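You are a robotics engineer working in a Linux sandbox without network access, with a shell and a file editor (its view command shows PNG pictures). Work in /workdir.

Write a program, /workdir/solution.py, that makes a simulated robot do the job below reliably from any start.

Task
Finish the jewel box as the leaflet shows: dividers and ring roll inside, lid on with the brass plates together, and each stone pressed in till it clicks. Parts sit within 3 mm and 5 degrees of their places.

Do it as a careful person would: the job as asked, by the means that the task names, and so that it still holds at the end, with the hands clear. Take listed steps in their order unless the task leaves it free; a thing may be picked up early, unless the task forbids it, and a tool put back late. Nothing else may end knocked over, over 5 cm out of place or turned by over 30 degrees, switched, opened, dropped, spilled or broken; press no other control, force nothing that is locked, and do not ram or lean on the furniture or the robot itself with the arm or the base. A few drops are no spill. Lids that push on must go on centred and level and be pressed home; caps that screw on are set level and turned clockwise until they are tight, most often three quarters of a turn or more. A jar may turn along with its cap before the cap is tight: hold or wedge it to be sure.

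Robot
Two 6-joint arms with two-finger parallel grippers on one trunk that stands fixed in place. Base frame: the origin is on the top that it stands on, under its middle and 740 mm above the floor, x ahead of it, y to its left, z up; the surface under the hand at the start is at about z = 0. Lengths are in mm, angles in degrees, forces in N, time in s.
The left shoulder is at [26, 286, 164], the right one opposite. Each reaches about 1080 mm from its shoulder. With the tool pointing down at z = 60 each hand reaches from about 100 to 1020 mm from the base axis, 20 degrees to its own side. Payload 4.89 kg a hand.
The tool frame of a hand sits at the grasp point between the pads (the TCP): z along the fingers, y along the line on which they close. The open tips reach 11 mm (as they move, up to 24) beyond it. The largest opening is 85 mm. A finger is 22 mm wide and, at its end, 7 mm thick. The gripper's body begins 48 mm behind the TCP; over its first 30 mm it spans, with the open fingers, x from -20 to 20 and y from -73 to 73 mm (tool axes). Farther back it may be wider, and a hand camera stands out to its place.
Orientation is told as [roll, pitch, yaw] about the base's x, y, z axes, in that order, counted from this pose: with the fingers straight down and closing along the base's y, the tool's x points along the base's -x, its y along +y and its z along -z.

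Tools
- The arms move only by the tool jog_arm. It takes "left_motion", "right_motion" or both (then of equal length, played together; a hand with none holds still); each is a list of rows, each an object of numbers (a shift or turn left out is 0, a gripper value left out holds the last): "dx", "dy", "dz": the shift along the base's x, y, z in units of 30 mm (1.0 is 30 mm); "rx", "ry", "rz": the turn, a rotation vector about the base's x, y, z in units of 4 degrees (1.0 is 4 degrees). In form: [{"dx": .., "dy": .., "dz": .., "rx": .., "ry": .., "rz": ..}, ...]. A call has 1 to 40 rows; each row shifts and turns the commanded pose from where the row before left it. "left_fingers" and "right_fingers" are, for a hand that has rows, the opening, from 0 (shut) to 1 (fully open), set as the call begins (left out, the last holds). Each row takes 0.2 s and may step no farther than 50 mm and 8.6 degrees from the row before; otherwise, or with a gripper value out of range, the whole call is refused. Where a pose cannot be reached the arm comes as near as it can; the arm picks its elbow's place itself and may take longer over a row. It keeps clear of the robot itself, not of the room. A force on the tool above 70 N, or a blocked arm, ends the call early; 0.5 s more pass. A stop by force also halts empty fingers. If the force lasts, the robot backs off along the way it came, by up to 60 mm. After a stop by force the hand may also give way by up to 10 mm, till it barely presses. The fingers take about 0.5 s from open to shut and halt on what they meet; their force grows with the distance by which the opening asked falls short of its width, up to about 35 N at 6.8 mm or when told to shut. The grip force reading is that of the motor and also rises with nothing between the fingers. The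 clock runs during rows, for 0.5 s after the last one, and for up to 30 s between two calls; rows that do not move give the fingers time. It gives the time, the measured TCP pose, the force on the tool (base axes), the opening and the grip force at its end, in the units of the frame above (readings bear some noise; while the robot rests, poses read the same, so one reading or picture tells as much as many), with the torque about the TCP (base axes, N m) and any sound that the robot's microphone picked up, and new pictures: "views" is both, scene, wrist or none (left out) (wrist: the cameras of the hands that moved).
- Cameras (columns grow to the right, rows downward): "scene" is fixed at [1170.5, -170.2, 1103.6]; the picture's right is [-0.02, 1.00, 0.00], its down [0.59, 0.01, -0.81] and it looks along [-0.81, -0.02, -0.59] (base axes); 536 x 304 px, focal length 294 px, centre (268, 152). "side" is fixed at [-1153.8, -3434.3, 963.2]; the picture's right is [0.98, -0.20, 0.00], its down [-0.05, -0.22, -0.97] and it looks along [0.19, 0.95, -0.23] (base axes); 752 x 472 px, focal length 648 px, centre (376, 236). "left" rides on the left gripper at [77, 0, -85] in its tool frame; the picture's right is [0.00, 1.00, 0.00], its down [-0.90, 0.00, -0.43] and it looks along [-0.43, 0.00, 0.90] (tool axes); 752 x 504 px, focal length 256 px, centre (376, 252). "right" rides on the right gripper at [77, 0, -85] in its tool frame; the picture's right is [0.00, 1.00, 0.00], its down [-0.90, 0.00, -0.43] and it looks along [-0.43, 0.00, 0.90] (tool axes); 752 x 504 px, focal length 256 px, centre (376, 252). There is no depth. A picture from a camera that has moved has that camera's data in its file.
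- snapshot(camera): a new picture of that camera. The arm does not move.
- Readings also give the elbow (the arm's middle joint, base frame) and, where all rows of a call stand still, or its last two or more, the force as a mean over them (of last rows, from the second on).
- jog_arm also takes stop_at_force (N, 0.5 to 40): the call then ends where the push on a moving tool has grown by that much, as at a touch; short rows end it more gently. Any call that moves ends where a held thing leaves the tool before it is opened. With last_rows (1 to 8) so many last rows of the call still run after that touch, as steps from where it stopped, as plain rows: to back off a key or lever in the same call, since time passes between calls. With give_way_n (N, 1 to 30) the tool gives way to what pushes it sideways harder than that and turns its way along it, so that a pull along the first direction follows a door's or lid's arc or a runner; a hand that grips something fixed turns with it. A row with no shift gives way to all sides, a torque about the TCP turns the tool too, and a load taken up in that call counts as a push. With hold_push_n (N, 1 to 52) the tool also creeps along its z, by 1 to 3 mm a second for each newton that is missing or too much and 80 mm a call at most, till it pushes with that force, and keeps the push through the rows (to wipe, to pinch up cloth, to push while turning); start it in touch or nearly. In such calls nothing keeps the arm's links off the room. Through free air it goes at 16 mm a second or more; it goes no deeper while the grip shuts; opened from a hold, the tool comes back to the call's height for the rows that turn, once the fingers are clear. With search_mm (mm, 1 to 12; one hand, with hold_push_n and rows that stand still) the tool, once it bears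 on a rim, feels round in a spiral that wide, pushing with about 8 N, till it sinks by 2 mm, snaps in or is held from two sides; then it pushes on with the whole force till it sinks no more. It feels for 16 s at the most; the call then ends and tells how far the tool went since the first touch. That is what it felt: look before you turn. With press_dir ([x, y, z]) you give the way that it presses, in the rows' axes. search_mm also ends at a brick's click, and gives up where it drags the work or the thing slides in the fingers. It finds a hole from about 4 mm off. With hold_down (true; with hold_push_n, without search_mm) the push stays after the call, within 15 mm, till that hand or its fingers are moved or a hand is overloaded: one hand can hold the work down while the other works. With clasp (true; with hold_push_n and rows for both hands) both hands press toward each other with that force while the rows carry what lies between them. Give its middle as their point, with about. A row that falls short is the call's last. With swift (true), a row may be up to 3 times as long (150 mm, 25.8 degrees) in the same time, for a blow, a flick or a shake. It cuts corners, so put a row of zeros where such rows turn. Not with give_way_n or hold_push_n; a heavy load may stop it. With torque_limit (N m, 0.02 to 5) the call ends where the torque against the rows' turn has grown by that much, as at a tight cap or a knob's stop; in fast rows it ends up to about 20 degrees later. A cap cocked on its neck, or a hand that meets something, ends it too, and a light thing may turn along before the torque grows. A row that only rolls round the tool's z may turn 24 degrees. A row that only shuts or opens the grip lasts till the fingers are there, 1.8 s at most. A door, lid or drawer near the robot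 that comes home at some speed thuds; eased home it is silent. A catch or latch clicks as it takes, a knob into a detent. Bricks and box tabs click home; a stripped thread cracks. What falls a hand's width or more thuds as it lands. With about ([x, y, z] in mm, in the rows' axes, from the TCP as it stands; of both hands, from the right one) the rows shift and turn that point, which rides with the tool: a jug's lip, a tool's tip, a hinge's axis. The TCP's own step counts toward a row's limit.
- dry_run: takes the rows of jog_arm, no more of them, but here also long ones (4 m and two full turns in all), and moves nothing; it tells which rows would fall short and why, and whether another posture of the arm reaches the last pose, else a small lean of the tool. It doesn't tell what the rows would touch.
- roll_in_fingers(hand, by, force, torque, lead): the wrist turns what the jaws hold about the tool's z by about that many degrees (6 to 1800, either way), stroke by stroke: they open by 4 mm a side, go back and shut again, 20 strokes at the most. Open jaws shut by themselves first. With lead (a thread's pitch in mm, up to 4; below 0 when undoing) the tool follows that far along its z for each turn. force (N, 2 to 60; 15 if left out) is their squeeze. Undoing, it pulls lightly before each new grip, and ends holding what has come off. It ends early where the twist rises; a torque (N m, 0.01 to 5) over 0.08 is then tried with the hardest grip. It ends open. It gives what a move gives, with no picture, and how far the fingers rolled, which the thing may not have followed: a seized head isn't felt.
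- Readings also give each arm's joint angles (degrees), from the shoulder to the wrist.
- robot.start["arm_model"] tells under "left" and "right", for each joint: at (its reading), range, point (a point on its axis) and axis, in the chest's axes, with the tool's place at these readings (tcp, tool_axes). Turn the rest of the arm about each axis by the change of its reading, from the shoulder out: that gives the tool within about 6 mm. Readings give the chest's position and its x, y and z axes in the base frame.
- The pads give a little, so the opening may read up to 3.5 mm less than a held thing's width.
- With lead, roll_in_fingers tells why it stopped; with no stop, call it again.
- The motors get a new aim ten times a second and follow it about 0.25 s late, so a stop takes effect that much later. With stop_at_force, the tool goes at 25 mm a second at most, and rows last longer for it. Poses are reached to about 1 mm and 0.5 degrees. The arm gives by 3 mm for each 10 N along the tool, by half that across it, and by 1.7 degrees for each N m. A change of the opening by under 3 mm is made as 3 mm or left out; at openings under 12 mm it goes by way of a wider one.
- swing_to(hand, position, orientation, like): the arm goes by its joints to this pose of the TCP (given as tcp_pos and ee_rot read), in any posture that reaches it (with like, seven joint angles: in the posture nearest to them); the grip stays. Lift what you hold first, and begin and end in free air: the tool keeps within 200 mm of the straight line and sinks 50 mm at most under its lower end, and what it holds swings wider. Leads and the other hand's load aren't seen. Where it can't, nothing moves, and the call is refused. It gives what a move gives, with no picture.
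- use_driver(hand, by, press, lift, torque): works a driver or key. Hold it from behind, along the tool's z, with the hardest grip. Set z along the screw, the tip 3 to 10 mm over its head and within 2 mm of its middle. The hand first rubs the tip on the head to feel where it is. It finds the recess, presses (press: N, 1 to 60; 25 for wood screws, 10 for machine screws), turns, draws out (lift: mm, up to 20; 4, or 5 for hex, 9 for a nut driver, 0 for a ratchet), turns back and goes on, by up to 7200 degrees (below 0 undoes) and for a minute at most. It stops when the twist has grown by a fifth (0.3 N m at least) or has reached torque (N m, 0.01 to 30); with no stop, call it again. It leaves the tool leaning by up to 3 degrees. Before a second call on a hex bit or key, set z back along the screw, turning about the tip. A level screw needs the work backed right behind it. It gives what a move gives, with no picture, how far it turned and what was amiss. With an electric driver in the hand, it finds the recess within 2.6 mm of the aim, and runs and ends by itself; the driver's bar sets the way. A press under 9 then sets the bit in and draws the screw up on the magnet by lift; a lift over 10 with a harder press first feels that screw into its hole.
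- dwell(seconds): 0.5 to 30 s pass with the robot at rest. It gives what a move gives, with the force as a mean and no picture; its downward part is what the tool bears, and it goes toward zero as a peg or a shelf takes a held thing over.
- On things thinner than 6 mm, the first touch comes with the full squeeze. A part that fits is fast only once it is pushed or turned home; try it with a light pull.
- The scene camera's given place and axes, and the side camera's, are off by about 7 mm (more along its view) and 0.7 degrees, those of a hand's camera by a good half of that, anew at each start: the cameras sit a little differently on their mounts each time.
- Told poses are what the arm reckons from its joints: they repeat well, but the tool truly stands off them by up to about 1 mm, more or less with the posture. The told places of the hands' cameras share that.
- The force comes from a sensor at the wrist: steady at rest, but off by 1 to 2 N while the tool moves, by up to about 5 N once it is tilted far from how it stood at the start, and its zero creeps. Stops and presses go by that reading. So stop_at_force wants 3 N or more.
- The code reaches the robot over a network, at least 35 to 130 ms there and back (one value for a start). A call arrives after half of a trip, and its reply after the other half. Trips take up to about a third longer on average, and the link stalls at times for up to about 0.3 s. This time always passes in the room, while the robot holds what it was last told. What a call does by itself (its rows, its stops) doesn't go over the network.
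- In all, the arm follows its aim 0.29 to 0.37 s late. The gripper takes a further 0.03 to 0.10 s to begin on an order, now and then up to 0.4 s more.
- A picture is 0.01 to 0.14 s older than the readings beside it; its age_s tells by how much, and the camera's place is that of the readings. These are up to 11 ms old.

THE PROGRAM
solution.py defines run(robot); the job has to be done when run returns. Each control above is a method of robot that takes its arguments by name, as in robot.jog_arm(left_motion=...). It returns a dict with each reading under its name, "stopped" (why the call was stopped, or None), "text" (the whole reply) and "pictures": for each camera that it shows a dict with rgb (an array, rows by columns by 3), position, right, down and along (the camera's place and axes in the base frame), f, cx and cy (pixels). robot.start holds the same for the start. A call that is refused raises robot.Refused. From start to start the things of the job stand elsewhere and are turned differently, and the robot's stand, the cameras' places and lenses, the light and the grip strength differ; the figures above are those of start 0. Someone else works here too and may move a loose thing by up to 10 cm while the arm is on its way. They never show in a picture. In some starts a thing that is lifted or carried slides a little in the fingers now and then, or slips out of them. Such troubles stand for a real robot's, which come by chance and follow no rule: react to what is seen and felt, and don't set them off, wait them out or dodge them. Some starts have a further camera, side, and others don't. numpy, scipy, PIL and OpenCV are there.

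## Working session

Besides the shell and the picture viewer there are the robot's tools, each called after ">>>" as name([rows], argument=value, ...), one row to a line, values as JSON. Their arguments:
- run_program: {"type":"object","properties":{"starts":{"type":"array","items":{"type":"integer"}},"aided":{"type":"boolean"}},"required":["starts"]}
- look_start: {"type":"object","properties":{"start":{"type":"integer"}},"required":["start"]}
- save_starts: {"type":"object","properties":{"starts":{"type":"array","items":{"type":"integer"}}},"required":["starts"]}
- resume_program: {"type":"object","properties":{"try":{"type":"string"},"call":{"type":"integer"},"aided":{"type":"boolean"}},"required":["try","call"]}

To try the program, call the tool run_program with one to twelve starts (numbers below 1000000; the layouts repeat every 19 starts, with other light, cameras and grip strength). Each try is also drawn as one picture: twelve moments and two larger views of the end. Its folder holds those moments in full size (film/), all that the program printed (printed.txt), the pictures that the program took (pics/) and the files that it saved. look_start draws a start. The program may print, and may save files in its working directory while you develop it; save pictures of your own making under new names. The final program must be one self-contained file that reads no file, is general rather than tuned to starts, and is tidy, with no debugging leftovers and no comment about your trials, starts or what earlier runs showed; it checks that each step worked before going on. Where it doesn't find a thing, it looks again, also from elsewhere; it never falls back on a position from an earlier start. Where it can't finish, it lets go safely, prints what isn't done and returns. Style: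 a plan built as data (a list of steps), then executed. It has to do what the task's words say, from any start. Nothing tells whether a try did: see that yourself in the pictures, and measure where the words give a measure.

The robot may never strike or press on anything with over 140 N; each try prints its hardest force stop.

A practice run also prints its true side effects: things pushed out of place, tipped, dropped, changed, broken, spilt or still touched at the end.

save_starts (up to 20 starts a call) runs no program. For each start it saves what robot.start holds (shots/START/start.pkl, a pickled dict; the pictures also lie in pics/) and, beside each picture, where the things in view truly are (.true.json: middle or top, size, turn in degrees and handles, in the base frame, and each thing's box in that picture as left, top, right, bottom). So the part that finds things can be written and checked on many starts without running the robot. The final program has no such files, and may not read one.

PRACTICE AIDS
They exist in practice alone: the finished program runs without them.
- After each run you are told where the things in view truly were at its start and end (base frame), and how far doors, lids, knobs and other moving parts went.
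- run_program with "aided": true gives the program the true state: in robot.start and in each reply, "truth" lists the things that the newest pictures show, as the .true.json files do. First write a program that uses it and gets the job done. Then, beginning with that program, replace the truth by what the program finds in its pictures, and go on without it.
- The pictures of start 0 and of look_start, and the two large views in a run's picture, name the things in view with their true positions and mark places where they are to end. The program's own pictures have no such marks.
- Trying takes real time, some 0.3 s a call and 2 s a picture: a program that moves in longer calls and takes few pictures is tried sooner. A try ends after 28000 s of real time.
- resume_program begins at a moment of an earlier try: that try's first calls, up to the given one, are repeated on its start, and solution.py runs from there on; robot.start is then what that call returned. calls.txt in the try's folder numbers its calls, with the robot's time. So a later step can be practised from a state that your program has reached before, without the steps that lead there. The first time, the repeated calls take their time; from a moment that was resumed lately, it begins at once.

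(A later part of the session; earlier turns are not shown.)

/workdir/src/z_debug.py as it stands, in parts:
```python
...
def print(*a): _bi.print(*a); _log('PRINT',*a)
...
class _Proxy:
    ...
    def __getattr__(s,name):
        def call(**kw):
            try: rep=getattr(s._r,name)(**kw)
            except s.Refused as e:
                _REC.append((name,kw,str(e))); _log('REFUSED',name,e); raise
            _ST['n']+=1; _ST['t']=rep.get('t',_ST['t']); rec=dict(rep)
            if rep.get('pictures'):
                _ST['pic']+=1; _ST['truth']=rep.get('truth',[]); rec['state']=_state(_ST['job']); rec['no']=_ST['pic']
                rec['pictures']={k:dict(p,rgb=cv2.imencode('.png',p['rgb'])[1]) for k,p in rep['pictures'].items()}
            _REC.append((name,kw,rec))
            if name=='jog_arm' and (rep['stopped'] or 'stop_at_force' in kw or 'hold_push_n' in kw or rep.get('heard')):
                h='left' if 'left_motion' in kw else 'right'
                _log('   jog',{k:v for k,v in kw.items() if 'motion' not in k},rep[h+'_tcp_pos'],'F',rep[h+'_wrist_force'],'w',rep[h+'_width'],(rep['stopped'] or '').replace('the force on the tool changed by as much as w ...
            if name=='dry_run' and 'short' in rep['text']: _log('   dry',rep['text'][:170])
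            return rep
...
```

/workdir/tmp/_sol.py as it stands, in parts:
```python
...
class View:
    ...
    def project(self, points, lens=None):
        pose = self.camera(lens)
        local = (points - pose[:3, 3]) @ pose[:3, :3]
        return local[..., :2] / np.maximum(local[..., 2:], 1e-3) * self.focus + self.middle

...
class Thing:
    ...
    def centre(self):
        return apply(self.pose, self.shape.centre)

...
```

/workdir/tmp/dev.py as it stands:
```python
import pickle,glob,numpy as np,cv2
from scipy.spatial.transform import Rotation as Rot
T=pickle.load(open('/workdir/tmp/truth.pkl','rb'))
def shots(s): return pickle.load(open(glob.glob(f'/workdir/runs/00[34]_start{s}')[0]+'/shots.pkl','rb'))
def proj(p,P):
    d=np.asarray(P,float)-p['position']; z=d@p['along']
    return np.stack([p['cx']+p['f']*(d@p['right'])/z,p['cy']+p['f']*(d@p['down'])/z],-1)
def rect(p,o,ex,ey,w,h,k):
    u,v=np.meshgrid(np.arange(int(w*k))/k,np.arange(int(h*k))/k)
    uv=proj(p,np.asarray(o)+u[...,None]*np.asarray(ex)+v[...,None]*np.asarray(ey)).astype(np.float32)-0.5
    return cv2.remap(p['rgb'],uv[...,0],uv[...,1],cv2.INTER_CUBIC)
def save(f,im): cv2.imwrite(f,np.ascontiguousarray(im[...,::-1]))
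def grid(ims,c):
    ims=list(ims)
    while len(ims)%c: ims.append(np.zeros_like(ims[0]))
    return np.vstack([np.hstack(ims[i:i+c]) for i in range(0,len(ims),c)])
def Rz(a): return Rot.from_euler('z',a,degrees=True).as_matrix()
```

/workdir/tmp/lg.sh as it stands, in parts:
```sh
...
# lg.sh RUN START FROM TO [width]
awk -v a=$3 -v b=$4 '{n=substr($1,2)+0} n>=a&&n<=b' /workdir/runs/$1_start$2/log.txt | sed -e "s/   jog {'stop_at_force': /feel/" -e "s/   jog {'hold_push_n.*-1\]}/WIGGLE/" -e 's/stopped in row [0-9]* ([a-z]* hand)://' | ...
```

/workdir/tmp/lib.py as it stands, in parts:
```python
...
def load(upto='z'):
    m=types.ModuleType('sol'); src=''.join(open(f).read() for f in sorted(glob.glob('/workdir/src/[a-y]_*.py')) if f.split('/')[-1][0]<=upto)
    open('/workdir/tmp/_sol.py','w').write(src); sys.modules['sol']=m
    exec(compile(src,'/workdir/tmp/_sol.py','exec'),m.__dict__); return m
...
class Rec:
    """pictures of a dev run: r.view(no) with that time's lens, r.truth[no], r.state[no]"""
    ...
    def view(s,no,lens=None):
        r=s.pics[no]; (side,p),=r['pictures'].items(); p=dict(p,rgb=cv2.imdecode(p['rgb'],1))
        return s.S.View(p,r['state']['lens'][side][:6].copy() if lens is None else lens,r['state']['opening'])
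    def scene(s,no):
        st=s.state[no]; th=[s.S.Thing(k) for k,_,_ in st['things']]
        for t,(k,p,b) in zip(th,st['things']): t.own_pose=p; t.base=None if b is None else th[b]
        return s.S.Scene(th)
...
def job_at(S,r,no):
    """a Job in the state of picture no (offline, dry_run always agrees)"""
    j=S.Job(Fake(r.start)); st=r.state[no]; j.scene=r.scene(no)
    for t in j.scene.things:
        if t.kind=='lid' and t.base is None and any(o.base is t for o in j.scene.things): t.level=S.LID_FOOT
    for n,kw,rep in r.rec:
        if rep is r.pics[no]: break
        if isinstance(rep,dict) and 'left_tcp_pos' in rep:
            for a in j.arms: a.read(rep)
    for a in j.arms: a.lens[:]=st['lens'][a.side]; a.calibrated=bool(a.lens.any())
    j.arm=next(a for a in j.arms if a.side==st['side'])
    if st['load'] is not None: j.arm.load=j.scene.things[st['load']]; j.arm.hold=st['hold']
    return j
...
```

>>> run_program(starts=[315,316,317,318,321,314], aided=true)

```text
start 315: the program ran to its end; ended at 933 s after 618 calls; force stops 0; side effects: none; picture: runs/028_start315/film.png
truly, at the start (base frame, mm): jewel box middle [161.0, 128.0, 21.0], turned 3.0 degrees; short divider middle [267.0, 293.0, 17.0], turned -72.0 degrees; long divider middle [317.0, 309.0, 17.0], turned -72.0 degrees; ring roll middle [384.0, 123.0, 12.0], turned -41.0 degrees; jewel box lid middle [377.0, -51.0, 23.0], turned -112.0 degrees; oval stone middle [101.0, -33.0, 8.0], turned -170.0 degrees; round stone middle [348.0, -215.0, 8.0], turned 76.0 degrees; round stone middle [426.0, 240.0, 8.0], turned -50.0 degrees; leaflet middle [567.0, 130.0, 133.0], turned -90.0 degrees; divider rack middle [292.0, 301.0, 6.0], turned -72.0 degrees
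truly, at the end (base frame, mm): jewel box middle [160.0, 129.0, 21.0], turned 4.0 degrees; short divider middle [139.0, 128.0, 21.0], turned -86.0 degrees; long divider middle [161.0, 129.0, 21.0], turned 4.0 degrees; ring roll middle [185.0, 156.0, 20.0], turned 4.0 degrees; jewel box lid middle [160.0, 130.0, 58.0], turned 4.0 degrees; oval stone middle [214.0, 133.0, 60.0], turned -178.0 degrees; oval stone middle [105.0, 126.0, 60.0], turned 3.0 degrees; round stone middle [131.0, 160.0, 60.0], turned 89.0 degrees; round stone middle [185.0, 163.0, 60.0], turned -77.0 degrees; candle cup middle [305.0, -690.0, 189.0], turned -90.0 degrees; drip pan middle [305.0, -690.0, 170.0], turned -90.0 degrees; leaflet middle [567.0, -690.0, 133.0], turned -90.0 degrees; scrap tray middle [365.0, -490.0, 11.0], turned -90.0 degrees; candlestick foot middle [305.0, -690.0, 88.0], turned -90.0 degrees; leaflet middle [771.0, -690.0, 133.0], turned 90.0 degrees; cracked bead middle [235.0, -530.0, 15.0], turned -90.0 degrees
short divider: dropped on purpose
long divider: dropped on purpose
long divider: the long divider slipped out of the fingers
long divider: the long divider is not where it was
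ring roll: dropped on purpose
lid: dropped on purpose
lid: the lid slipped out of the fingers
oval: dropped on purpose
round: dropped on purpose
square: dropped on purpose
The box is finished.

start 316: the program ran to its end; ended at 243 s after 220 calls; force stops 0; side effects: none; picture: runs/028_start316/film.png
truly, at the start (base frame, mm): jewel box middle [193.0, 265.0, 21.0], turned 158.0 degrees; short divider middle [395.0, 210.0, 17.0], turned -93.0 degrees; long divider middle [447.0, 208.0, 17.0], turned -93.0 degrees; ring roll middle [173.0, 92.0, 12.0], turned 121.0 degrees; jewel box lid middle [430.0, -320.0, 23.0], turned 109.0 degrees; oval stone middle [417.0, -51.0, 8.0], turned -32.0 degrees; oval stone middle [318.0, 54.0, 8.0], turned -133.0 degrees; round stone middle [215.0, -241.0, 14.0], turned -63.0 degrees; round stone middle [230.0, -21.0, 8.0], turned 46.0 degrees; square stone middle [344.0, 105.0, 7.0], turned 58.0 degrees; square stone middle [274.0, -9.0, 7.0], turned -142.0 degrees; leaflet middle [617.0, 30.0, 133.0], turned -90.0 degrees; divider rack middle [421.0, 209.0, 6.0], turned -93.0 degrees
truly, at the end (base frame, mm): jewel box middle [193.0, 265.0, 21.0], turned 158.0 degrees; short divider middle [395.0, 208.0, 17.0], turned -92.0 degrees; long divider middle [447.0, 208.0, 17.0], turned -93.0 degrees; ring roll middle [173.0, 92.0, 12.0], turned 121.0 degrees; jewel box lid middle [430.0, -320.0, 23.0], turned 109.0 degrees; oval stone middle [417.0, -51.0, 8.0], turned -32.0 degrees; oval stone middle [318.0, 54.0, 8.0], turned -133.0 degrees; round stone middle [215.0, -241.0, 14.0], turned -63.0 degrees; round stone middle [230.0, -21.0, 8.0], turned 46.0 degrees; square stone middle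 [344.0, 105.0, 7.0], turned 58.0 degrees; square stone middle [274.0, -9.0, 7.0], turned -142.0 degrees
short divider: dropped on purpose
short divider: the short divider is not where it was
short divider: the short divider is not where it was
short divider: the short divider is not where it was
short divider: the short divider is not where it was
short divider: the short divider is not where it was
short divider: the short divider is not where it was
short divider: the short divider is not where it was
short divider: the short divider is not where it was
short divider: the short divider is not where it was
short divider: the short divider is not where it was
short divider: the short divider is not where it was
short divider: the short divider is not where it was
short divider: the short divider is not where it was
short divider: the short divider is not where it was
short divider: the short divider is not where it was
short divider: the short divider is not where it was
short divider: the short divider is not where it was
short divider: the short divider is not where it was
short divider: the short divider is not where it was
Not done: short divider, long divider, ring roll, lid, oval, oval, round, round, square, square

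start 317: the program ran to its end; ended at 725 s after 456 calls; force stops 0; side effects: none; picture: runs/028_start317/film.png
truly, at the start (base frame, mm): jewel box middle [240.0, 153.0, 21.0], turned 81.0 degrees; short divider middle [314.0, 346.0, 17.0], turned -91.0 degrees; long divider middle [366.0, 344.0, 17.0], turned -91.0 degrees; ring roll middle [355.0, 111.0, 12.0], turned 93.0 degrees; jewel box lid middle [319.0, -146.0, 23.0], turned -87.0 degrees; oval stone middle [35.0, 99.0, 8.0], turned 131.0 degrees; oval stone middle [237.0, 20.0, 8.0], turned 106.0 degrees; leaflet middle [505.0, 106.0, 133.0], turned -88.0 degrees; divider rack middle [340.0, 345.0, 6.0], turned -91.0 degrees
truly, at the end (base frame, mm): jewel box middle [240.0, 153.0, 21.0], turned 81.0 degrees; short divider middle [236.0, 132.0, 21.0], turned -9.0 degrees; long divider middle [561.0, -225.0, 3.0], turned 140.0 degrees; ring roll middle [355.0, 111.0, 12.0], turned 93.0 degrees; jewel box lid middle [319.0, -146.0, 23.0], turned -87.0 degrees; oval stone middle [35.0, 99.0, 8.0], turned 131.0 degrees; oval stone middle [237.0, 20.0, 8.0], turned 106.0 degrees; round stone middle [127.0, -304.0, 8.0], turned 53.0 degrees; square stone middle [172.0, -213.0, 13.0], turned -104.0 degrees; leaflet middle [517.0, -740.0, 133.0], turned -90.0 degrees; candle cup middle [255.0, -740.0, 189.0], turned -90.0 degrees; drip pan middle [255.0, -740.0, 170.0], turned -90.0 degrees; purple cone bead middle [255.0, -740.0, 153.0], turned -90.0 degrees; scrap tray middle [315.0, -540.0, 11.0], turned -90.0 degrees; leaflet middle [721.0, -740.0, 133.0], turned 90.0 degrees; candlestick foot middle [255.0, -740.0, 88.0], turned -90.0 degrees
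short divider: dropped on purpose
long divider: the long divider is not in the rack
long divider: the long divider has moved
long divider: the long divider is not where it was
long divider: the long divider is not where it was
long divider: the long divider is not where it was
long divider: the long divider is not where it was
long divider: the long divider is not where it was
long divider: the long divider is not where it was
long divider: the long divider is not in the rack
long divider: the long divider is not where it was
long divider: the long divider is not where it was
long divider: the long divider is not in the rack
long divider: the long divider is not where it was
long divider: dropped on purpose
long divider: the long divider is out of reach
long divider: the long divider slipped out of the fingers
long divider: the fingers missed the long divider
long divider: the fingers missed the long divider
long divider: the long divider slipped out of the fingers
Not done: long divider, ring roll, lid, oval, oval, round, round, square, square

start 318: the program ran to its end; ended at 454 s after 320 calls; force stops 0; side effects: none; picture: runs/028_start318/film.png
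truly, at the start (base frame, mm): jewel box middle [355.0, 75.0, 21.0], turned 76.0 degrees; short divider middle [365.0, 235.0, 17.0], turned -54.0 degrees; long divider middle [407.0, 265.0, 17.0], turned -54.0 degrees; ring roll middle [514.0, 279.0, 12.0], turned 14.0 degrees; jewel box lid middle [431.0, -140.0, 23.0], turned -91.0 degrees; oval stone middle [173.0, -351.0, 8.0], turned 163.0 degrees; oval stone middle [314.0, -82.0, 12.0], turned -46.0 degrees; round stone middle [182.0, -6.0, 8.0], turned -179.0 degrees; square stone middle [243.0, -14.0, 7.0], turned 9.0 degrees; leaflet middle [610.0, 20.0, 133.0], turned -90.0 degrees; scrap tray middle [415.0, -590.0, 11.0], turned -90.0 degrees; divider rack middle [386.0, 250.0, 6.0], turned -54.0 degrees; stone board middle [266.0, -178.0, 3.0], turned -90.0 degrees
truly, at the end (base frame, mm): jewel box middle [355.0, 75.0, 21.0], turned 76.0 degrees; short divider middle [323.0, 205.0, 3.0], turned -53.0 degrees; long divider middle [398.0, 256.0, 17.0], turned -60.0 degrees; ring roll middle [514.0, 279.0, 12.0], turned 14.0 degrees; jewel box lid middle [431.0, -140.0, 23.0], turned -91.0 degrees; oval stone middle [173.0, -351.0, 8.0], turned 163.0 degrees; oval stone middle [314.0, -82.0, 12.0], turned -46.0 degrees; round stone middle [182.0, -6.0, 8.0], turned -179.0 degrees; round stone middle [116.0, -249.0, 8.0], turned 56.0 degrees; square stone middle [243.0, -14.0, 7.0], turned 9.0 degrees; square stone middle [138.0, -171.0, 7.0], turned 41.0 degrees
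short divider: dropped on purpose
short divider: the fingers missed the short divider
short divider: the fingers missed the short divider
short divider: the fingers met something at the short divider
short divider: the fingers met something at the short divider
short divider: the fingers met something at the short divider
short divider: the fingers met something at the short divider
short divider: the fingers met something at the short divider
short divider: the fingers met something at the short divider
short divider: the fingers met something at the short divider
short divider: the fingers met something at the short divider
short divider: the fingers met something at the short divider
short divider: the fingers met something at the short divider
short divider: the fingers met something at the short divider
short divider: the fingers met something at the short divider
short divider: the fingers met something at the short divider
short divider: the fingers met something at the short divider
short divider: the fingers met something at the short divider
short divider: the fingers met something at the short divider
Not done: short divider, long divider, ring roll, lid, oval, oval, round, round, square, square

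start 321: the program ran to its end; ended at 683 s after 497 calls; force stops 0; side effects: none; picture: runs/028_start321/film.png
truly, at the start (base frame, mm): jewel box middle [252.0, 30.0, 21.0], turned 133.0 degrees; short divider middle [392.0, 276.0, 17.0], turned -125.0 degrees; long divider middle [434.0, 246.0, 17.0], turned -125.0 degrees; ring roll middle [200.0, 311.0, 12.0], turned -20.0 degrees; jewel box lid middle [470.0, -305.0, 23.0], turned 120.0 degrees; oval stone middle [388.0, -164.0, 8.0], turned -110.0 degrees; round stone middle [439.0, 48.0, 8.0], turned 77.0 degrees; square stone middle [384.0, 71.0, 7.0], turned -179.0 degrees; square stone middle [416.0, -1.0, 7.0], turned 28.0 degrees; leaflet middle [610.0, 54.0, 133.0], turned -89.0 degrees; divider rack middle [413.0, 261.0, 6.0], turned -125.0 degrees; scrap tray middle [415.0, -590.0, 11.0], turned -90.0 degrees; leaflet middle [617.0, -790.0, 133.0], turned -90.0 degrees
truly, at the end (base frame, mm): jewel box middle [254.0, 32.0, 21.0], turned 133.0 degrees; short divider middle [269.0, 16.0, 21.0], turned -137.0 degrees; long divider middle [254.0, 31.0, 21.0], turned 133.0 degrees; ring roll middle [217.0, 34.0, 20.0], turned -46.0 degrees; jewel box lid middle [254.0, 33.0, 58.0], turned 133.0 degrees; oval stone middle [216.0, 73.0, 60.0], turned -47.0 degrees; round stone middle [212.0, 31.0, 60.0], turned 105.0 degrees; round stone middle [249.0, -9.0, 60.0], turned -179.0 degrees; square stone middle [258.0, 75.0, 59.0], turned -137.0 degrees; square stone middle [296.0, 35.0, 59.0], turned 44.0 degrees; candle cup middle [355.0, -790.0, 189.0], turned -90.0 degrees; drip pan middle [355.0, -790.0, 170.0], turned -90.0 degrees; purple cone bead middle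 [355.0, -790.0, 153.0], turned -90.0 degrees; scrap tray middle [415.0, -590.0, 11.0], turned -90.0 degrees; leaflet middle [617.0, -790.0, 133.0], turned -90.0 degrees; cracked bead middle [285.0, -630.0, 15.0], turned -90.0 degrees
short divider: dropped on purpose
short divider: the short divider is not where it was
long divider: dropped on purpose
ring roll: the ring roll has moved
ring roll: dropped on purpose
lid: dropped on purpose
oval: dropped on purpose
round: dropped on purpose
square: dropped on purpose
The box is finished.

start 314: the program ran to its end; ended at 859 s after 613 calls; force stops 0; side effects: none; picture: runs/028_start314/film.png
truly, at the start (base frame, mm): jewel box middle [170.0, 86.0, 21.0], turned 21.0 degrees; short divider middle [363.0, 221.0, 17.0], turned -75.0 degrees; long divider middle [413.0, 235.0, 17.0], turned -75.0 degrees; ring roll middle [230.0, 267.0, 12.0], turned 41.0 degrees; jewel box lid middle [342.0, 33.0, 23.0], turned -91.0 degrees; oval stone middle [458.0, -153.0, 8.0], turned 129.0 degrees; oval stone middle [351.0, -295.0, 11.0], turned 156.0 degrees; round stone middle [237.0, -266.0, 11.0], turned -42.0 degrees; square stone middle [377.0, -382.0, 7.0], turned 94.0 degrees; square stone middle [205.0, -54.0, 7.0], turned -128.0 degrees; leaflet middle [611.0, -65.0, 133.0], turned -88.0 degrees; divider rack middle [388.0, 228.0, 6.0], turned -75.0 degrees
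truly, at the end (base frame, mm): jewel box middle [171.0, 87.0, 21.0], turned 23.0 degrees; long divider middle [171.0, 86.0, 21.0], turned 23.0 degrees; jewel box lid middle [171.0, 87.0, 58.0], turned 24.0 degrees; oval stone middle [221.0, 109.0, 60.0], turned -157.0 degrees; oval stone middle [120.0, 65.0, 60.0], turned -155.0 degrees; round stone middle [183.0, 127.0, 60.0], turned -12.0 degrees; round stone middle [133.0, 105.0, 60.0], turned -68.0 degrees; square stone middle [159.0, 46.0, 59.0], turned 114.0 degrees; square stone middle [208.0, 68.0, 59.0], turned -156.0 degrees
short divider: dropped on purpose
long divider: dropped on purpose
ring roll: dropped on purpose
lid: dropped on purpose
oval: dropped on purpose
oval: the oval stone slipped out of the fingers
round: dropped on purpose
round: the fingers missed the round stone
square: dropped on purpose
square: the square stone is not where it was
The box is finished.
```

```bash
cd /workdir/tmp; for s in 316 317 318; do echo "== $s"; awk '/SABOTAGE/{f=1} f' ../runs/028_start$s/log.txt | sed -e "s/   jog {'stop_at_force': /feel/" -e 's/stopped in row [0-9]* ([a-z]* hand)://' | cut -c1-165 | head -$([ $s = 316 ] && echo 10 || ([ $s = 317 ] && echo 52 || echo 42)); done
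```

```text
== 316
[46 p10 t72] SABOTAGE short divider [395. 211.  34.] 0 11
[47 p10 t73] PRINT short divider: dropped on purpose
[50 p11 t75] find short divider v1 True [394.9, 212.0, 24.5] y87.2 T0.0 ERR [-0.1, 4.0, 7.5] y-0.8 trueT0
[53 p12 t80] settle short divider v1 [ 0.86 71.04] [394.9, 209.1, 16.5] y87.5 T0.0 ERR [-0.1, 1.1, -0.5] y-0.5 trueT0
[56 p13 t82] settle short divider v2 [  0.03 292.37] [395.0, 208.9, 16.5] y87.5 T0.0 ERR [-0.0, 0.9, -0.5] y-0.5 trueT0
[56 p13 t82] PRINT short divider: the short divider is not where it was
[59 p14 t85] find short divider v1 True [395.8, 227.5, 24.5] y87.4 T0.0 ERR [0.8, 19.5, 7.5] y-0.6 trueT0
[62 p15 t88] settle short divider v1 [ 0.65 43.11] [395.4, 220.5, 16.5] y87.5 T180.0 ERR [0.4, 12.5, -0.5] y-0.5 trueT0
[65 p16 t91] settle short divider v2 [ -0.06 136.61] [395.1, 213.4, 16.5] y87.5 T0.0 ERR [0.1, 5.4, -0.5] y-0.5 trueT0
[65 p16 t91] PRINT short divider: the short divider is not where it was
== 317
[47 p10 t81] SABOTAGE short divider [296. 298.  79.] 6 20
[48 p10 t82] PRINT short divider: dropped on purpose
[51 p11 t84] find short divider v1 True [309.3, 289.0, 15.0] y-115.6 T90.0 ERR [0.3, 1.0, 2.0] y0.4 trueT95
[54 p12 t89] settle short divider v1 [  0.51 331.23] [309.0, 287.5, 13.8] y64.3 T94.1 ERR [0.0, -0.5, 0.8] y0.3 trueT95
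[57 p13 t96] settle short divider v2 [  0.56 587.13] [309.0, 287.5, 13.3] y-115.7 T93.7 ERR [0.0, -0.5, 0.3] y0.3 trueT95
[59 p13 t96] choose_move short divider left cost 423 final False open 43 tooltilt 34
[61 p14 t102] refit short divider 0.82 [309.1, 287.7, 13.8] y-115.6 T93.7 ERR [0.1, -0.3, 0.8] y0.4 trueT95
[64 p14 t107] feel8} [311.9, 290.6, 31.0] F [-0.1, 0.4, 0.5] w 42.9   
[71 p14 t123] feel4} [458.7, -210.0, 53.9] F [-0.2, 0.3, 1.2] w 25.1  TOUCH  
[73 p14 t126] set_down tooltilt 45
[90 p18 t162] settle box v4 [  0.71 779.88] [240.2, 153.2, 21.0] y80.4 T0.0 ERR [0.2, 0.2, -0.0] y-0.6 trueT0
[90 p18 t162] calibrate right [ 2.24  2.64 -0.9   0.26 -0.38  0.56] [240.2, 153.2, 21.0] y80.4 T0.0 ERR [0.2, 0.2, -0.0] y-0.6 trueT0
[93 p19 t166] settle short divider v1 [0.73 0.26] [475.3, -209.4, 46.5] y82.9 T90.0 ERR [0.3, -0.4, 0.5] y-9.1 trueT90
[96 p20 t169] settle short divider v2 [ 0.84 89.52] [475.3, -209.2, 46.5] y124.5 T90.0 ERR [0.3, -0.2, 0.5] y32.5 trueT90
[99 p21 t173] settle short divider v3 [  0.7  183.06] [475.4, -209.2, 46.5] y137.5 T90.0 ERR [0.4, -0.2, 0.5] y45.5 trueT90
[101 p21 t173] choose_move short divider right cost 245 final False open 24 tooltilt 45
[103 p22 t180] refit short divider 0.6 [475.2, -210.1, 46.4] y157.5 T90.0 ERR [0.2, -1.1, 0.4] y65.5 trueT90
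[105 p22 t184] feel8} [475.1, -222.0, 65.8] F [0.1, -1.2, 0.9] w 24.3   
[114 p22 t203] feel4} [515.9, -210.7, 24.8] F [-0.5, -0.7, 3.9] w 6.1  TOUCH  
[116 p22 t206] set_down tooltilt 45
[119 p23 t210] settle short divider v1 [ 0.87 51.49] [535.9, -210.6, 12.5] y-0.1 T180.0 ERR [-0.1, -0.6, -0.5] y-0.1 trueT0
[122 p24 t216] settle short divider v2 [  0.38 308.65] [535.7, -210.5, 12.5] y-0.1 T0.0 ERR [-0.3, -0.5, -0.5] y-0.1 trueT0
[124 p24 t216] choose_move short divider right cost 4 final True open 24 tooltilt 0
[126 p25 t221] refit short divider 0.86 [536.1, -210.5, 12.5] y-0.1 T0.0 ERR [0.1, -0.5, -0.5] y-0.1 trueT0
[128 p25 t225] feel8} [536.3, -210.3, 36.1] F [-0.5, 0.4, 0.3] w 23.9   
[135 p26 t236] has_slid short divider  w6.1 held: [235.7, 131.2, 67.9] y-9.7 T0.2 ERR [-0.3, 0.2, -0.1] y0.3 trueT0
[135 p26 t236] refit box 0.75 [240.6, 153.3, 21.1] y80.4 T0.0 ERR [0.6, 0.3, 0.1] y-0.6 trueT0
[140 p26 t246] feel5} [235.6, 132.2, 45.3] F [-0.6, 0.2, 1.0] w 6.1  TOUCH  
[145 p27 t251] refit box 0.81 [240.4, 153.6, 21.4] y80.4 T0.0 ERR [0.4, 0.6, 0.4] y-0.6 trueT0
[145 p27 t251] refit short divider 0.78 [236.6, 132.4, 21.2] y-9.3 T0.2 ERR [0.6, 0.4, 0.2] y-0.3 trueT0
[145 p27 t251] sits short divider True [0.6 0.3]
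[145 p27 t251] perform short divider True ==========
[148 p28 t254] refit rack 0.46 [340.6, 346.0, 6.0] y91.0 T0.0 ERR [-2.4, 1.0, -0.0] y-0.0 trueT0
[148 p28 t254] find_in_rack long divider v1 False None
[148 p28 t254] PRINT long divider: the long divider is not in the rack
[151 p29 t256] find long divider v1 True [498.5, 326.0, 192.6] y-56.8 T0.0 ERR [127.5, -20.0, 175.6] y32.2 trueT11
[154 p30 t264] find long divider v1 True [558.9, 290.5, 277.5] y91.3 T0.0 ERR [187.9, -55.5, 260.5] y-179.7 trueT11
[154 p30 t264] settle long divider v1 [  0.38 190.74] [559.5, 282.2, 273.6] y-88.1 T173.6 ERR [188.5, -63.8, 256.6] y0.9 trueT11
[157 p31 t272] settle long divider v2 [  0.34 235.25] [563.2, 272.6, 274.5] y-88.7 T15.8 ERR [192.2, -73.4, 257.5] y0.3 trueT11
[159 p31 t272] choose_move long divider right cost 237 final False open 24 tooltilt 34
[161 p32 t277] find long divider v1 True [743.7, 389.5, 3.0] y-0.9 T90.0 ERR [372.7, 43.5, -14.0] y88.1 trueT11
[161 p32 t277] PRINT long divider: the long divider has moved
[169 p33 t299] settle long divider v1 [-0.04 11.4 ] [735.4, 382.2, 71.5] y-54.5 T90.0 ERR [364.4, 36.2, 54.5] y34.5 trueT11
[169 p33 t299] PRINT long divider: the long divider is not where it was
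[172 p34 t301] find long divider v1 True [694.6, 232.9, 71.5] y-1.9 T90.0 ERR [323.6, -113.1, 54.5] y87.1 trueT11
[175 p35 t304] find long divider v1 True [665.0, 91.2, 71.5] y-48.8 T90.0 ERR [294.0, -254.8, 54.5] y40.2 trueT11
[175 p35 t304] settle long divider v1 [0.32 4.06] [665.7, 91.5, 71.5] y-137.9 T90.0 ERR [294.7, -254.5, 54.5] y-48.9 trueT11
[178 p36 t311] settle long divider v2 [-0.07 95.04] [665.5, 95.4, 71.5] y121.8 T90.0 ERR [294.5, -250.6, 54.5] y-149.2 trueT11
[178 p36 t311] PRINT long divider: the long divider is not where it was
[181 p37 t315] find long divider v1 True [687.7, 33.5, 3.0] y163.8 T90.0 ERR [316.7, -312.5, -14.0] y-107.2 trueT11
[188 p38 t334] find long divider v1 False None
[188 p38 t334] PRINT long divider: the long divider is not where it was
== 318
[43 p10 t75] SABOTAGE short divider [364. 222.  79.] 3 11
[44 p10 t77] PRINT short divider: dropped on purpose
[47 p11 t79] find short divider v1 True [375.7, 230.0, 15.0] y130.6 T90.0 ERR [0.7, -1.0, 0.0] y0.6 trueT90
[50 p12 t83] settle short divider v1 [  0.79 475.42] [375.6, 230.7, 15.4] y129.9 T89.5 ERR [0.6, -0.3, 0.4] y-0.1 trueT90
[53 p13 t86] settle short divider v2 [  0.52 437.37] [375.5, 230.8, 15.0] y-50.2 T90.0 ERR [0.5, -0.2, 0.0] y-0.2 trueT90
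[55 p13 t86] choose_move short divider left cost 439 final False open 43 tooltilt 15
[57 p14 t92] refit short divider 0.72 [375.6, 230.6, 15.7] y-50.1 T90.0 ERR [0.6, -0.4, 0.7] y-0.1 trueT90
[59 p14 t96] feel8} [380.8, 223.5, 41.7] F [0.3, 0.7, 0.6] w 42.7   
[62 p14 t101] PRINT short divider: the fingers missed the short divider
[65 p15 t103] find short divider v1 True [360.4, 217.3, 15.0] y-50.8 T90.0 ERR [-0.6, -0.7, -0.0] y-0.8 trueT90
[68 p16 t108] settle short divider v1 [  0.53 507.22] [361.2, 218.0, 15.0] y129.9 T85.4 ERR [0.2, 0.0, 0.0] y-0.1 trueT90
[71 p17 t110] settle short divider v2 [  0.58 618.95] [361.0, 218.0, 15.0] y-50.2 T90.0 ERR [-0.0, -0.0, -0.0] y-0.2 trueT90
[73 p17 t110] choose_move short divider left cost 435 final False open 43 tooltilt 15
[75 p18 t116] refit short divider 0.77 [361.1, 217.7, 15.7] y-50.1 T90.0 ERR [0.1, -0.3, 0.7] y-0.1 trueT90
[80 p18 t124] feel8} [366.5, 211.5, 42.0] F [0.2, 0.5, 0.9] w 43.2   
[87 p18 t135] PRINT short divider: the fingers missed the short divider
[90 p19 t137] find short divider v1 True [342.5, 203.8, 3.0] y124.8 T90.0 ERR [3.5, 3.8, -9.0] y-4.2 trueT55
[93 p20 t142] settle short divider v1 [  0.8  117.39] [342.0, 202.5, 3.0] y-56.1 T90.0 ERR [3.0, 2.5, -9.0] y-5.1 trueT55
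[96 p21 t145] settle short divider v2 [  0.62 106.48] [339.6, 200.0, 13.4] y129.3 T52.7 ERR [0.6, -0.0, 1.4] y0.3 trueT55
[104 p21 t158] feel3} [339.7, 199.2, 45.1] F [0.1, -0.1, 0.9] w 0.0  TOUCH  
[105 p21 t162]    jog {'hold_push_n': 3, 'press_dir': [0, 0, -1]} [334.5, 217.1, 41.8] F [0.7, -1.1, 2.8] w 0.0   
[106 p21 t163] drag short divider
[109 p22 t166] settle short divider v1 [  0.65 436.62] [334.8, 199.3, 46.5] y119.9 T83.1 ERR [11.8, -5.7, 43.5] y-7.1 trueT90
[112 p23 t169] settle short divider v2 [  0.87 884.25] [323.3, 204.6, 4.0] y-52.7 T88.5 ERR [0.3, -0.4, 1.0] y0.3 trueT90
[114 p23 t169] choose_move short divider left cost 470 final False open 33 tooltilt 15
[116 p24 t174] refit short divider 0.74 [323.3, 204.5, 3.4] y-52.7 T88.5 ERR [0.3, -0.5, 0.4] y0.3 trueT90
[117 p24 t177] feel8} [327.1, 198.5, 36.5] F [-0.5, 0.4, 2.3] w 33.1  TOUCH  
[118 p24 t179] PRINT short divider: the fingers met something at the short divider
[121 p25 t182] settle short divider v1 [  0.88 634.76] [323.1, 204.8, 3.0] y127.2 T90.0 ERR [0.1, -0.2, 0.0] y0.2 trueT90
[124 p26 t185] settle short divider v2 [  0.87 826.94] [323.1, 204.7, 3.0] y-52.7 T90.0 ERR [0.1, -0.3, -0.0] y0.3 trueT90
[126 p26 t185] choose_move short divider left cost 469 final False open 33 tooltilt 15
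[128 p27 t190] refit short divider 0.71 [323.1, 204.6, 3.7] y-52.6 T90.0 ERR [0.1, -0.4, 0.7] y0.4 trueT90
[129 p27 t193] feel8} [327.3, 199.0, 37.2] F [0.8, 0.0, 1.6] w 33.6  TOUCH  
[130 p27 t195] PRINT short divider: the fingers met something at the short divider
[133 p28 t199] settle short divider v1 [  0.87 641.46] [323.0, 204.7, 3.0] y127.3 T90.0 ERR [0.0, -0.3, 0.0] y0.3 trueT90
[136 p29 t202] settle short divider v2 [  0.87 793.44] [323.1, 204.7, 3.0] y-52.7 T90.0 ERR [0.1, -0.3, -0.0] y0.3 trueT90
[138 p29 t202] choose_move short divider left cost 469 final False open 33 tooltilt 15
[140 p30 t206] refit short divider 0.68 [323.2, 204.6, 3.7] y-52.7 T90.0 ERR [0.2, -0.4, 0.7] y0.3 trueT90
[141 p30 t210] feel8} [327.4, 198.3, 37.2] F [0.8, -0.1, 2.0] w 33.1  TOUCH  
[142 p30 t211] PRINT short divider: the fingers met something at the short divider
[145 p31 t215] settle short divider v1 [  0.87 662.55] [323.4, 205.1, -0.5] y127.4 T85.2 ERR [0.4, 0.1, -3.5] y0.4 trueT90
[148 p32 t218] settle short divider v2 [  0.87 785.14] [323.2, 204.7, 2.5] y127.3 T90.0 ERR [0.2, -0.3, -0.5] y0.3 trueT90
```

```bash
cd /workdir/tmp; cat > t_v.py <<'EOF'
from lib import *
S=load(); ims=[]
for run,ns in (((28,316),(12,13)),((28,317),(13,14,28,29)),((28,318),(13,14,15,18,21,24))):
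  r=Rec(S,run)
  for n in ns:
    v=r.view(n); sc=r.scene(n); rack=[t for t in sc.things if t.kind=='rack'][0]; u=v.project(rack.centre).astype(int); u=np.clip(u,130,v.size-130)
    ims.append(cv2.resize(v.rgb[u[1]-130:u[1]+130,u[0]-130:u[0]+130],(390,390),interpolation=cv2.INTER_CUBIC)); cv2.putText(ims[-1],f'{run[1]} p{n}',(5,20),0,.6,(255,255,0),2)
    print(run,n,rack.centre.round(),[ (t['name'],t['centre'],t['yaw'],t['tilt']) for t in r.truth[n] if 'divider' in t['name']])
cv2.imwrite('a.png',np.vstack([np.hstack(ims[k:k+4]) for k in (0,4,8)])[...,::-1])
r=Rec(S,(28,318))
for n,kw,rep in r.rec[58:64]+r.rec[79:89]:
    if n=='jog_arm': print(n,kw.get('left_fingers'),len(kw['left_motion']),rep['left_tcp_pos'],rep['left_ee_rot'],rep['left_width'],rep['left_wrist_force'])
EOF
OMP_NUM_THREADS=1 python t_v.py
```

```text
(28, 316) 12 [422. 210.   6.] [('short divider', [395.0, 208.0, 17.0], -92.0, 0), ('long divider', [447.0, 208.0, 17.0], -93.0, 0), ('divider rack', [421.0, 209.0, 6.0], -93.0, 0)]
(28, 316) 13 [422. 210.   6.] [('short divider', [395.0, 208.0, 17.0], -92.0, 0), ('long divider', [447.0, 208.0, 17.0], -93.0, 0), ('divider rack', [421.0, 209.0, 6.0], -93.0, 0)]
(28, 317) 13 [341. 345.   6.] [('short divider', [309.0, 288.0, 13.0], -116.0, 95), ('long divider', [366.0, 344.0, 17.0], -91.0, 0), ('divider rack', [340.0, 345.0, 6.0], -91.0, 0)]
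(28, 317) 14 [341. 345.   6.] [('short divider', [309.0, 288.0, 13.0], -116.0, 95), ('long divider', [366.0, 344.0, 17.0], -91.0, 0), ('divider rack', [340.0, 345.0, 6.0], -91.0, 0)]
(28, 317) 28 [341. 345.   6.] [('short divider', [236.0, 132.0, 21.0], -9.0, 0), ('long divider', [371.0, 346.0, 17.0], -89.0, 11), ('divider rack', [343.0, 345.0, 6.0], -89.0, 0)]
(28, 317) 29 [341. 346.   6.] [('short divider', [236.0, 132.0, 21.0], -9.0, 0), ('long divider', [371.0, 346.0, 17.0], -89.0, 11), ('divider rack', [343.0, 345.0, 6.0], -89.0, 0)]
(28, 318) 13 [387. 250.   6.] [('short divider', [375.0, 231.0, 15.0], -50.0, 90), ('long divider', [407.0, 265.0, 17.0], -54.0, 0), ('divider rack', [386.0, 250.0, 6.0], -54.0, 0)]
(28, 318) 14 [387. 250.   6.] [('short divider', [375.0, 231.0, 15.0], -50.0, 90), ('long divider', [407.0, 265.0, 17.0], -54.0, 0), ('divider rack', [386.0, 250.0, 6.0], -54.0, 0)]
(28, 318) 15 [387. 250.   6.] [('short divider', [361.0, 218.0, 15.0], -50.0, 90), ('long divider', [405.0, 262.0, 17.0], -55.0, 0), ('divider rack', [384.0, 246.0, 6.0], -55.0, 0)]
(28, 318) 18 [387. 250.   6.] [('short divider', [361.0, 218.0, 15.0], -50.0, 90), ('long divider', [405.0, 262.0, 17.0], -55.0, 0), ('divider rack', [384.0, 246.0, 6.0], -55.0, 0)]
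(28, 318) 21 [387. 250.   6.] [('short divider', [339.0, 200.0, 12.0], -51.0, 55), ('long divider', [394.0, 252.0, 17.0], -55.0, 14), ('divider rack', [375.0, 237.0, 6.0], -55.0, 0)]
(28, 318) 24 [387. 250.   6.] [('short divider', [323.0, 205.0, 3.0], -53.0, 90), ('long divider', [390.0, 260.0, 17.0], -56.0, 14), ('divider rack', [370.0, 246.0, 6.0], -56.0, 0)]
jog_arm None 11 [380.8, 223.5, 41.7] [-0.1, -14.9, -50.1] 42.7 [0.3, 0.7, 0.6]
jog_arm 0.0 3 [381.0, 223.6, 43.6] [-0.2, -14.8, -50.0] 0.0 [-1.3, 1.0, 7.0]
jog_arm 0.5058823529411764 3 [380.9, 223.7, 43.5] [-0.1, -14.9, -50.1] 42.7 [0.3, 0.8, -0.1]
jog_arm None 4 [374.3, 231.5, 80.0] [-0.1, -15.0, -50.1] 42.7 [0.3, 0.6, 0.0]
jog_arm 1.0 6 [414.4, 164.2, 195.2] [0.2, -0.2, -60.0] 85.2 [-0.4, 0.3, 0.0]
jog_arm None 11 [366.5, 211.5, 42.0] [-0.1, -14.6, -50.2] 43.2 [0.2, 0.5, 0.9]
jog_arm None 3 [366.3, 211.2, 41.1] [0.3, -14.9, -49.8] 43.2 [-0.3, 0.3, 0.9]
jog_arm None 3 [366.8, 210.6, 41.2] [-0.4, -15.1, -50.1] 43.2 [0.3, 0.7, 0.4]
jog_arm None 3 [366.5, 211.4, 40.8] [0.3, -14.9, -50.3] 43.2 [0.5, 0.3, 0.6]
jog_arm None 3 [366.9, 210.4, 40.9] [0.3, -14.9, -50.3] 43.2 [0.8, 0.2, 0.6]
jog_arm 0.0 3 [367.4, 210.4, 43.6] [0.2, -14.8, -50.3] 0.0 [-0.3, 0.6, 6.1]
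jog_arm 0.5058823529411764 3 [367.3, 210.5, 43.7] [0.2, -14.8, -50.3] 42.7 [0.3, 0.5, -0.1]
jog_arm None 4 [360.2, 218.0, 80.4] [0.2, -14.9, -50.3] 42.7 [0.5, 0.2, -0.3]
jog_arm 1.0 6 [400.1, 150.9, 195.3] [-0.2, 0.1, -59.7] 85.2 [0.1, -0.2, 0.2]
```

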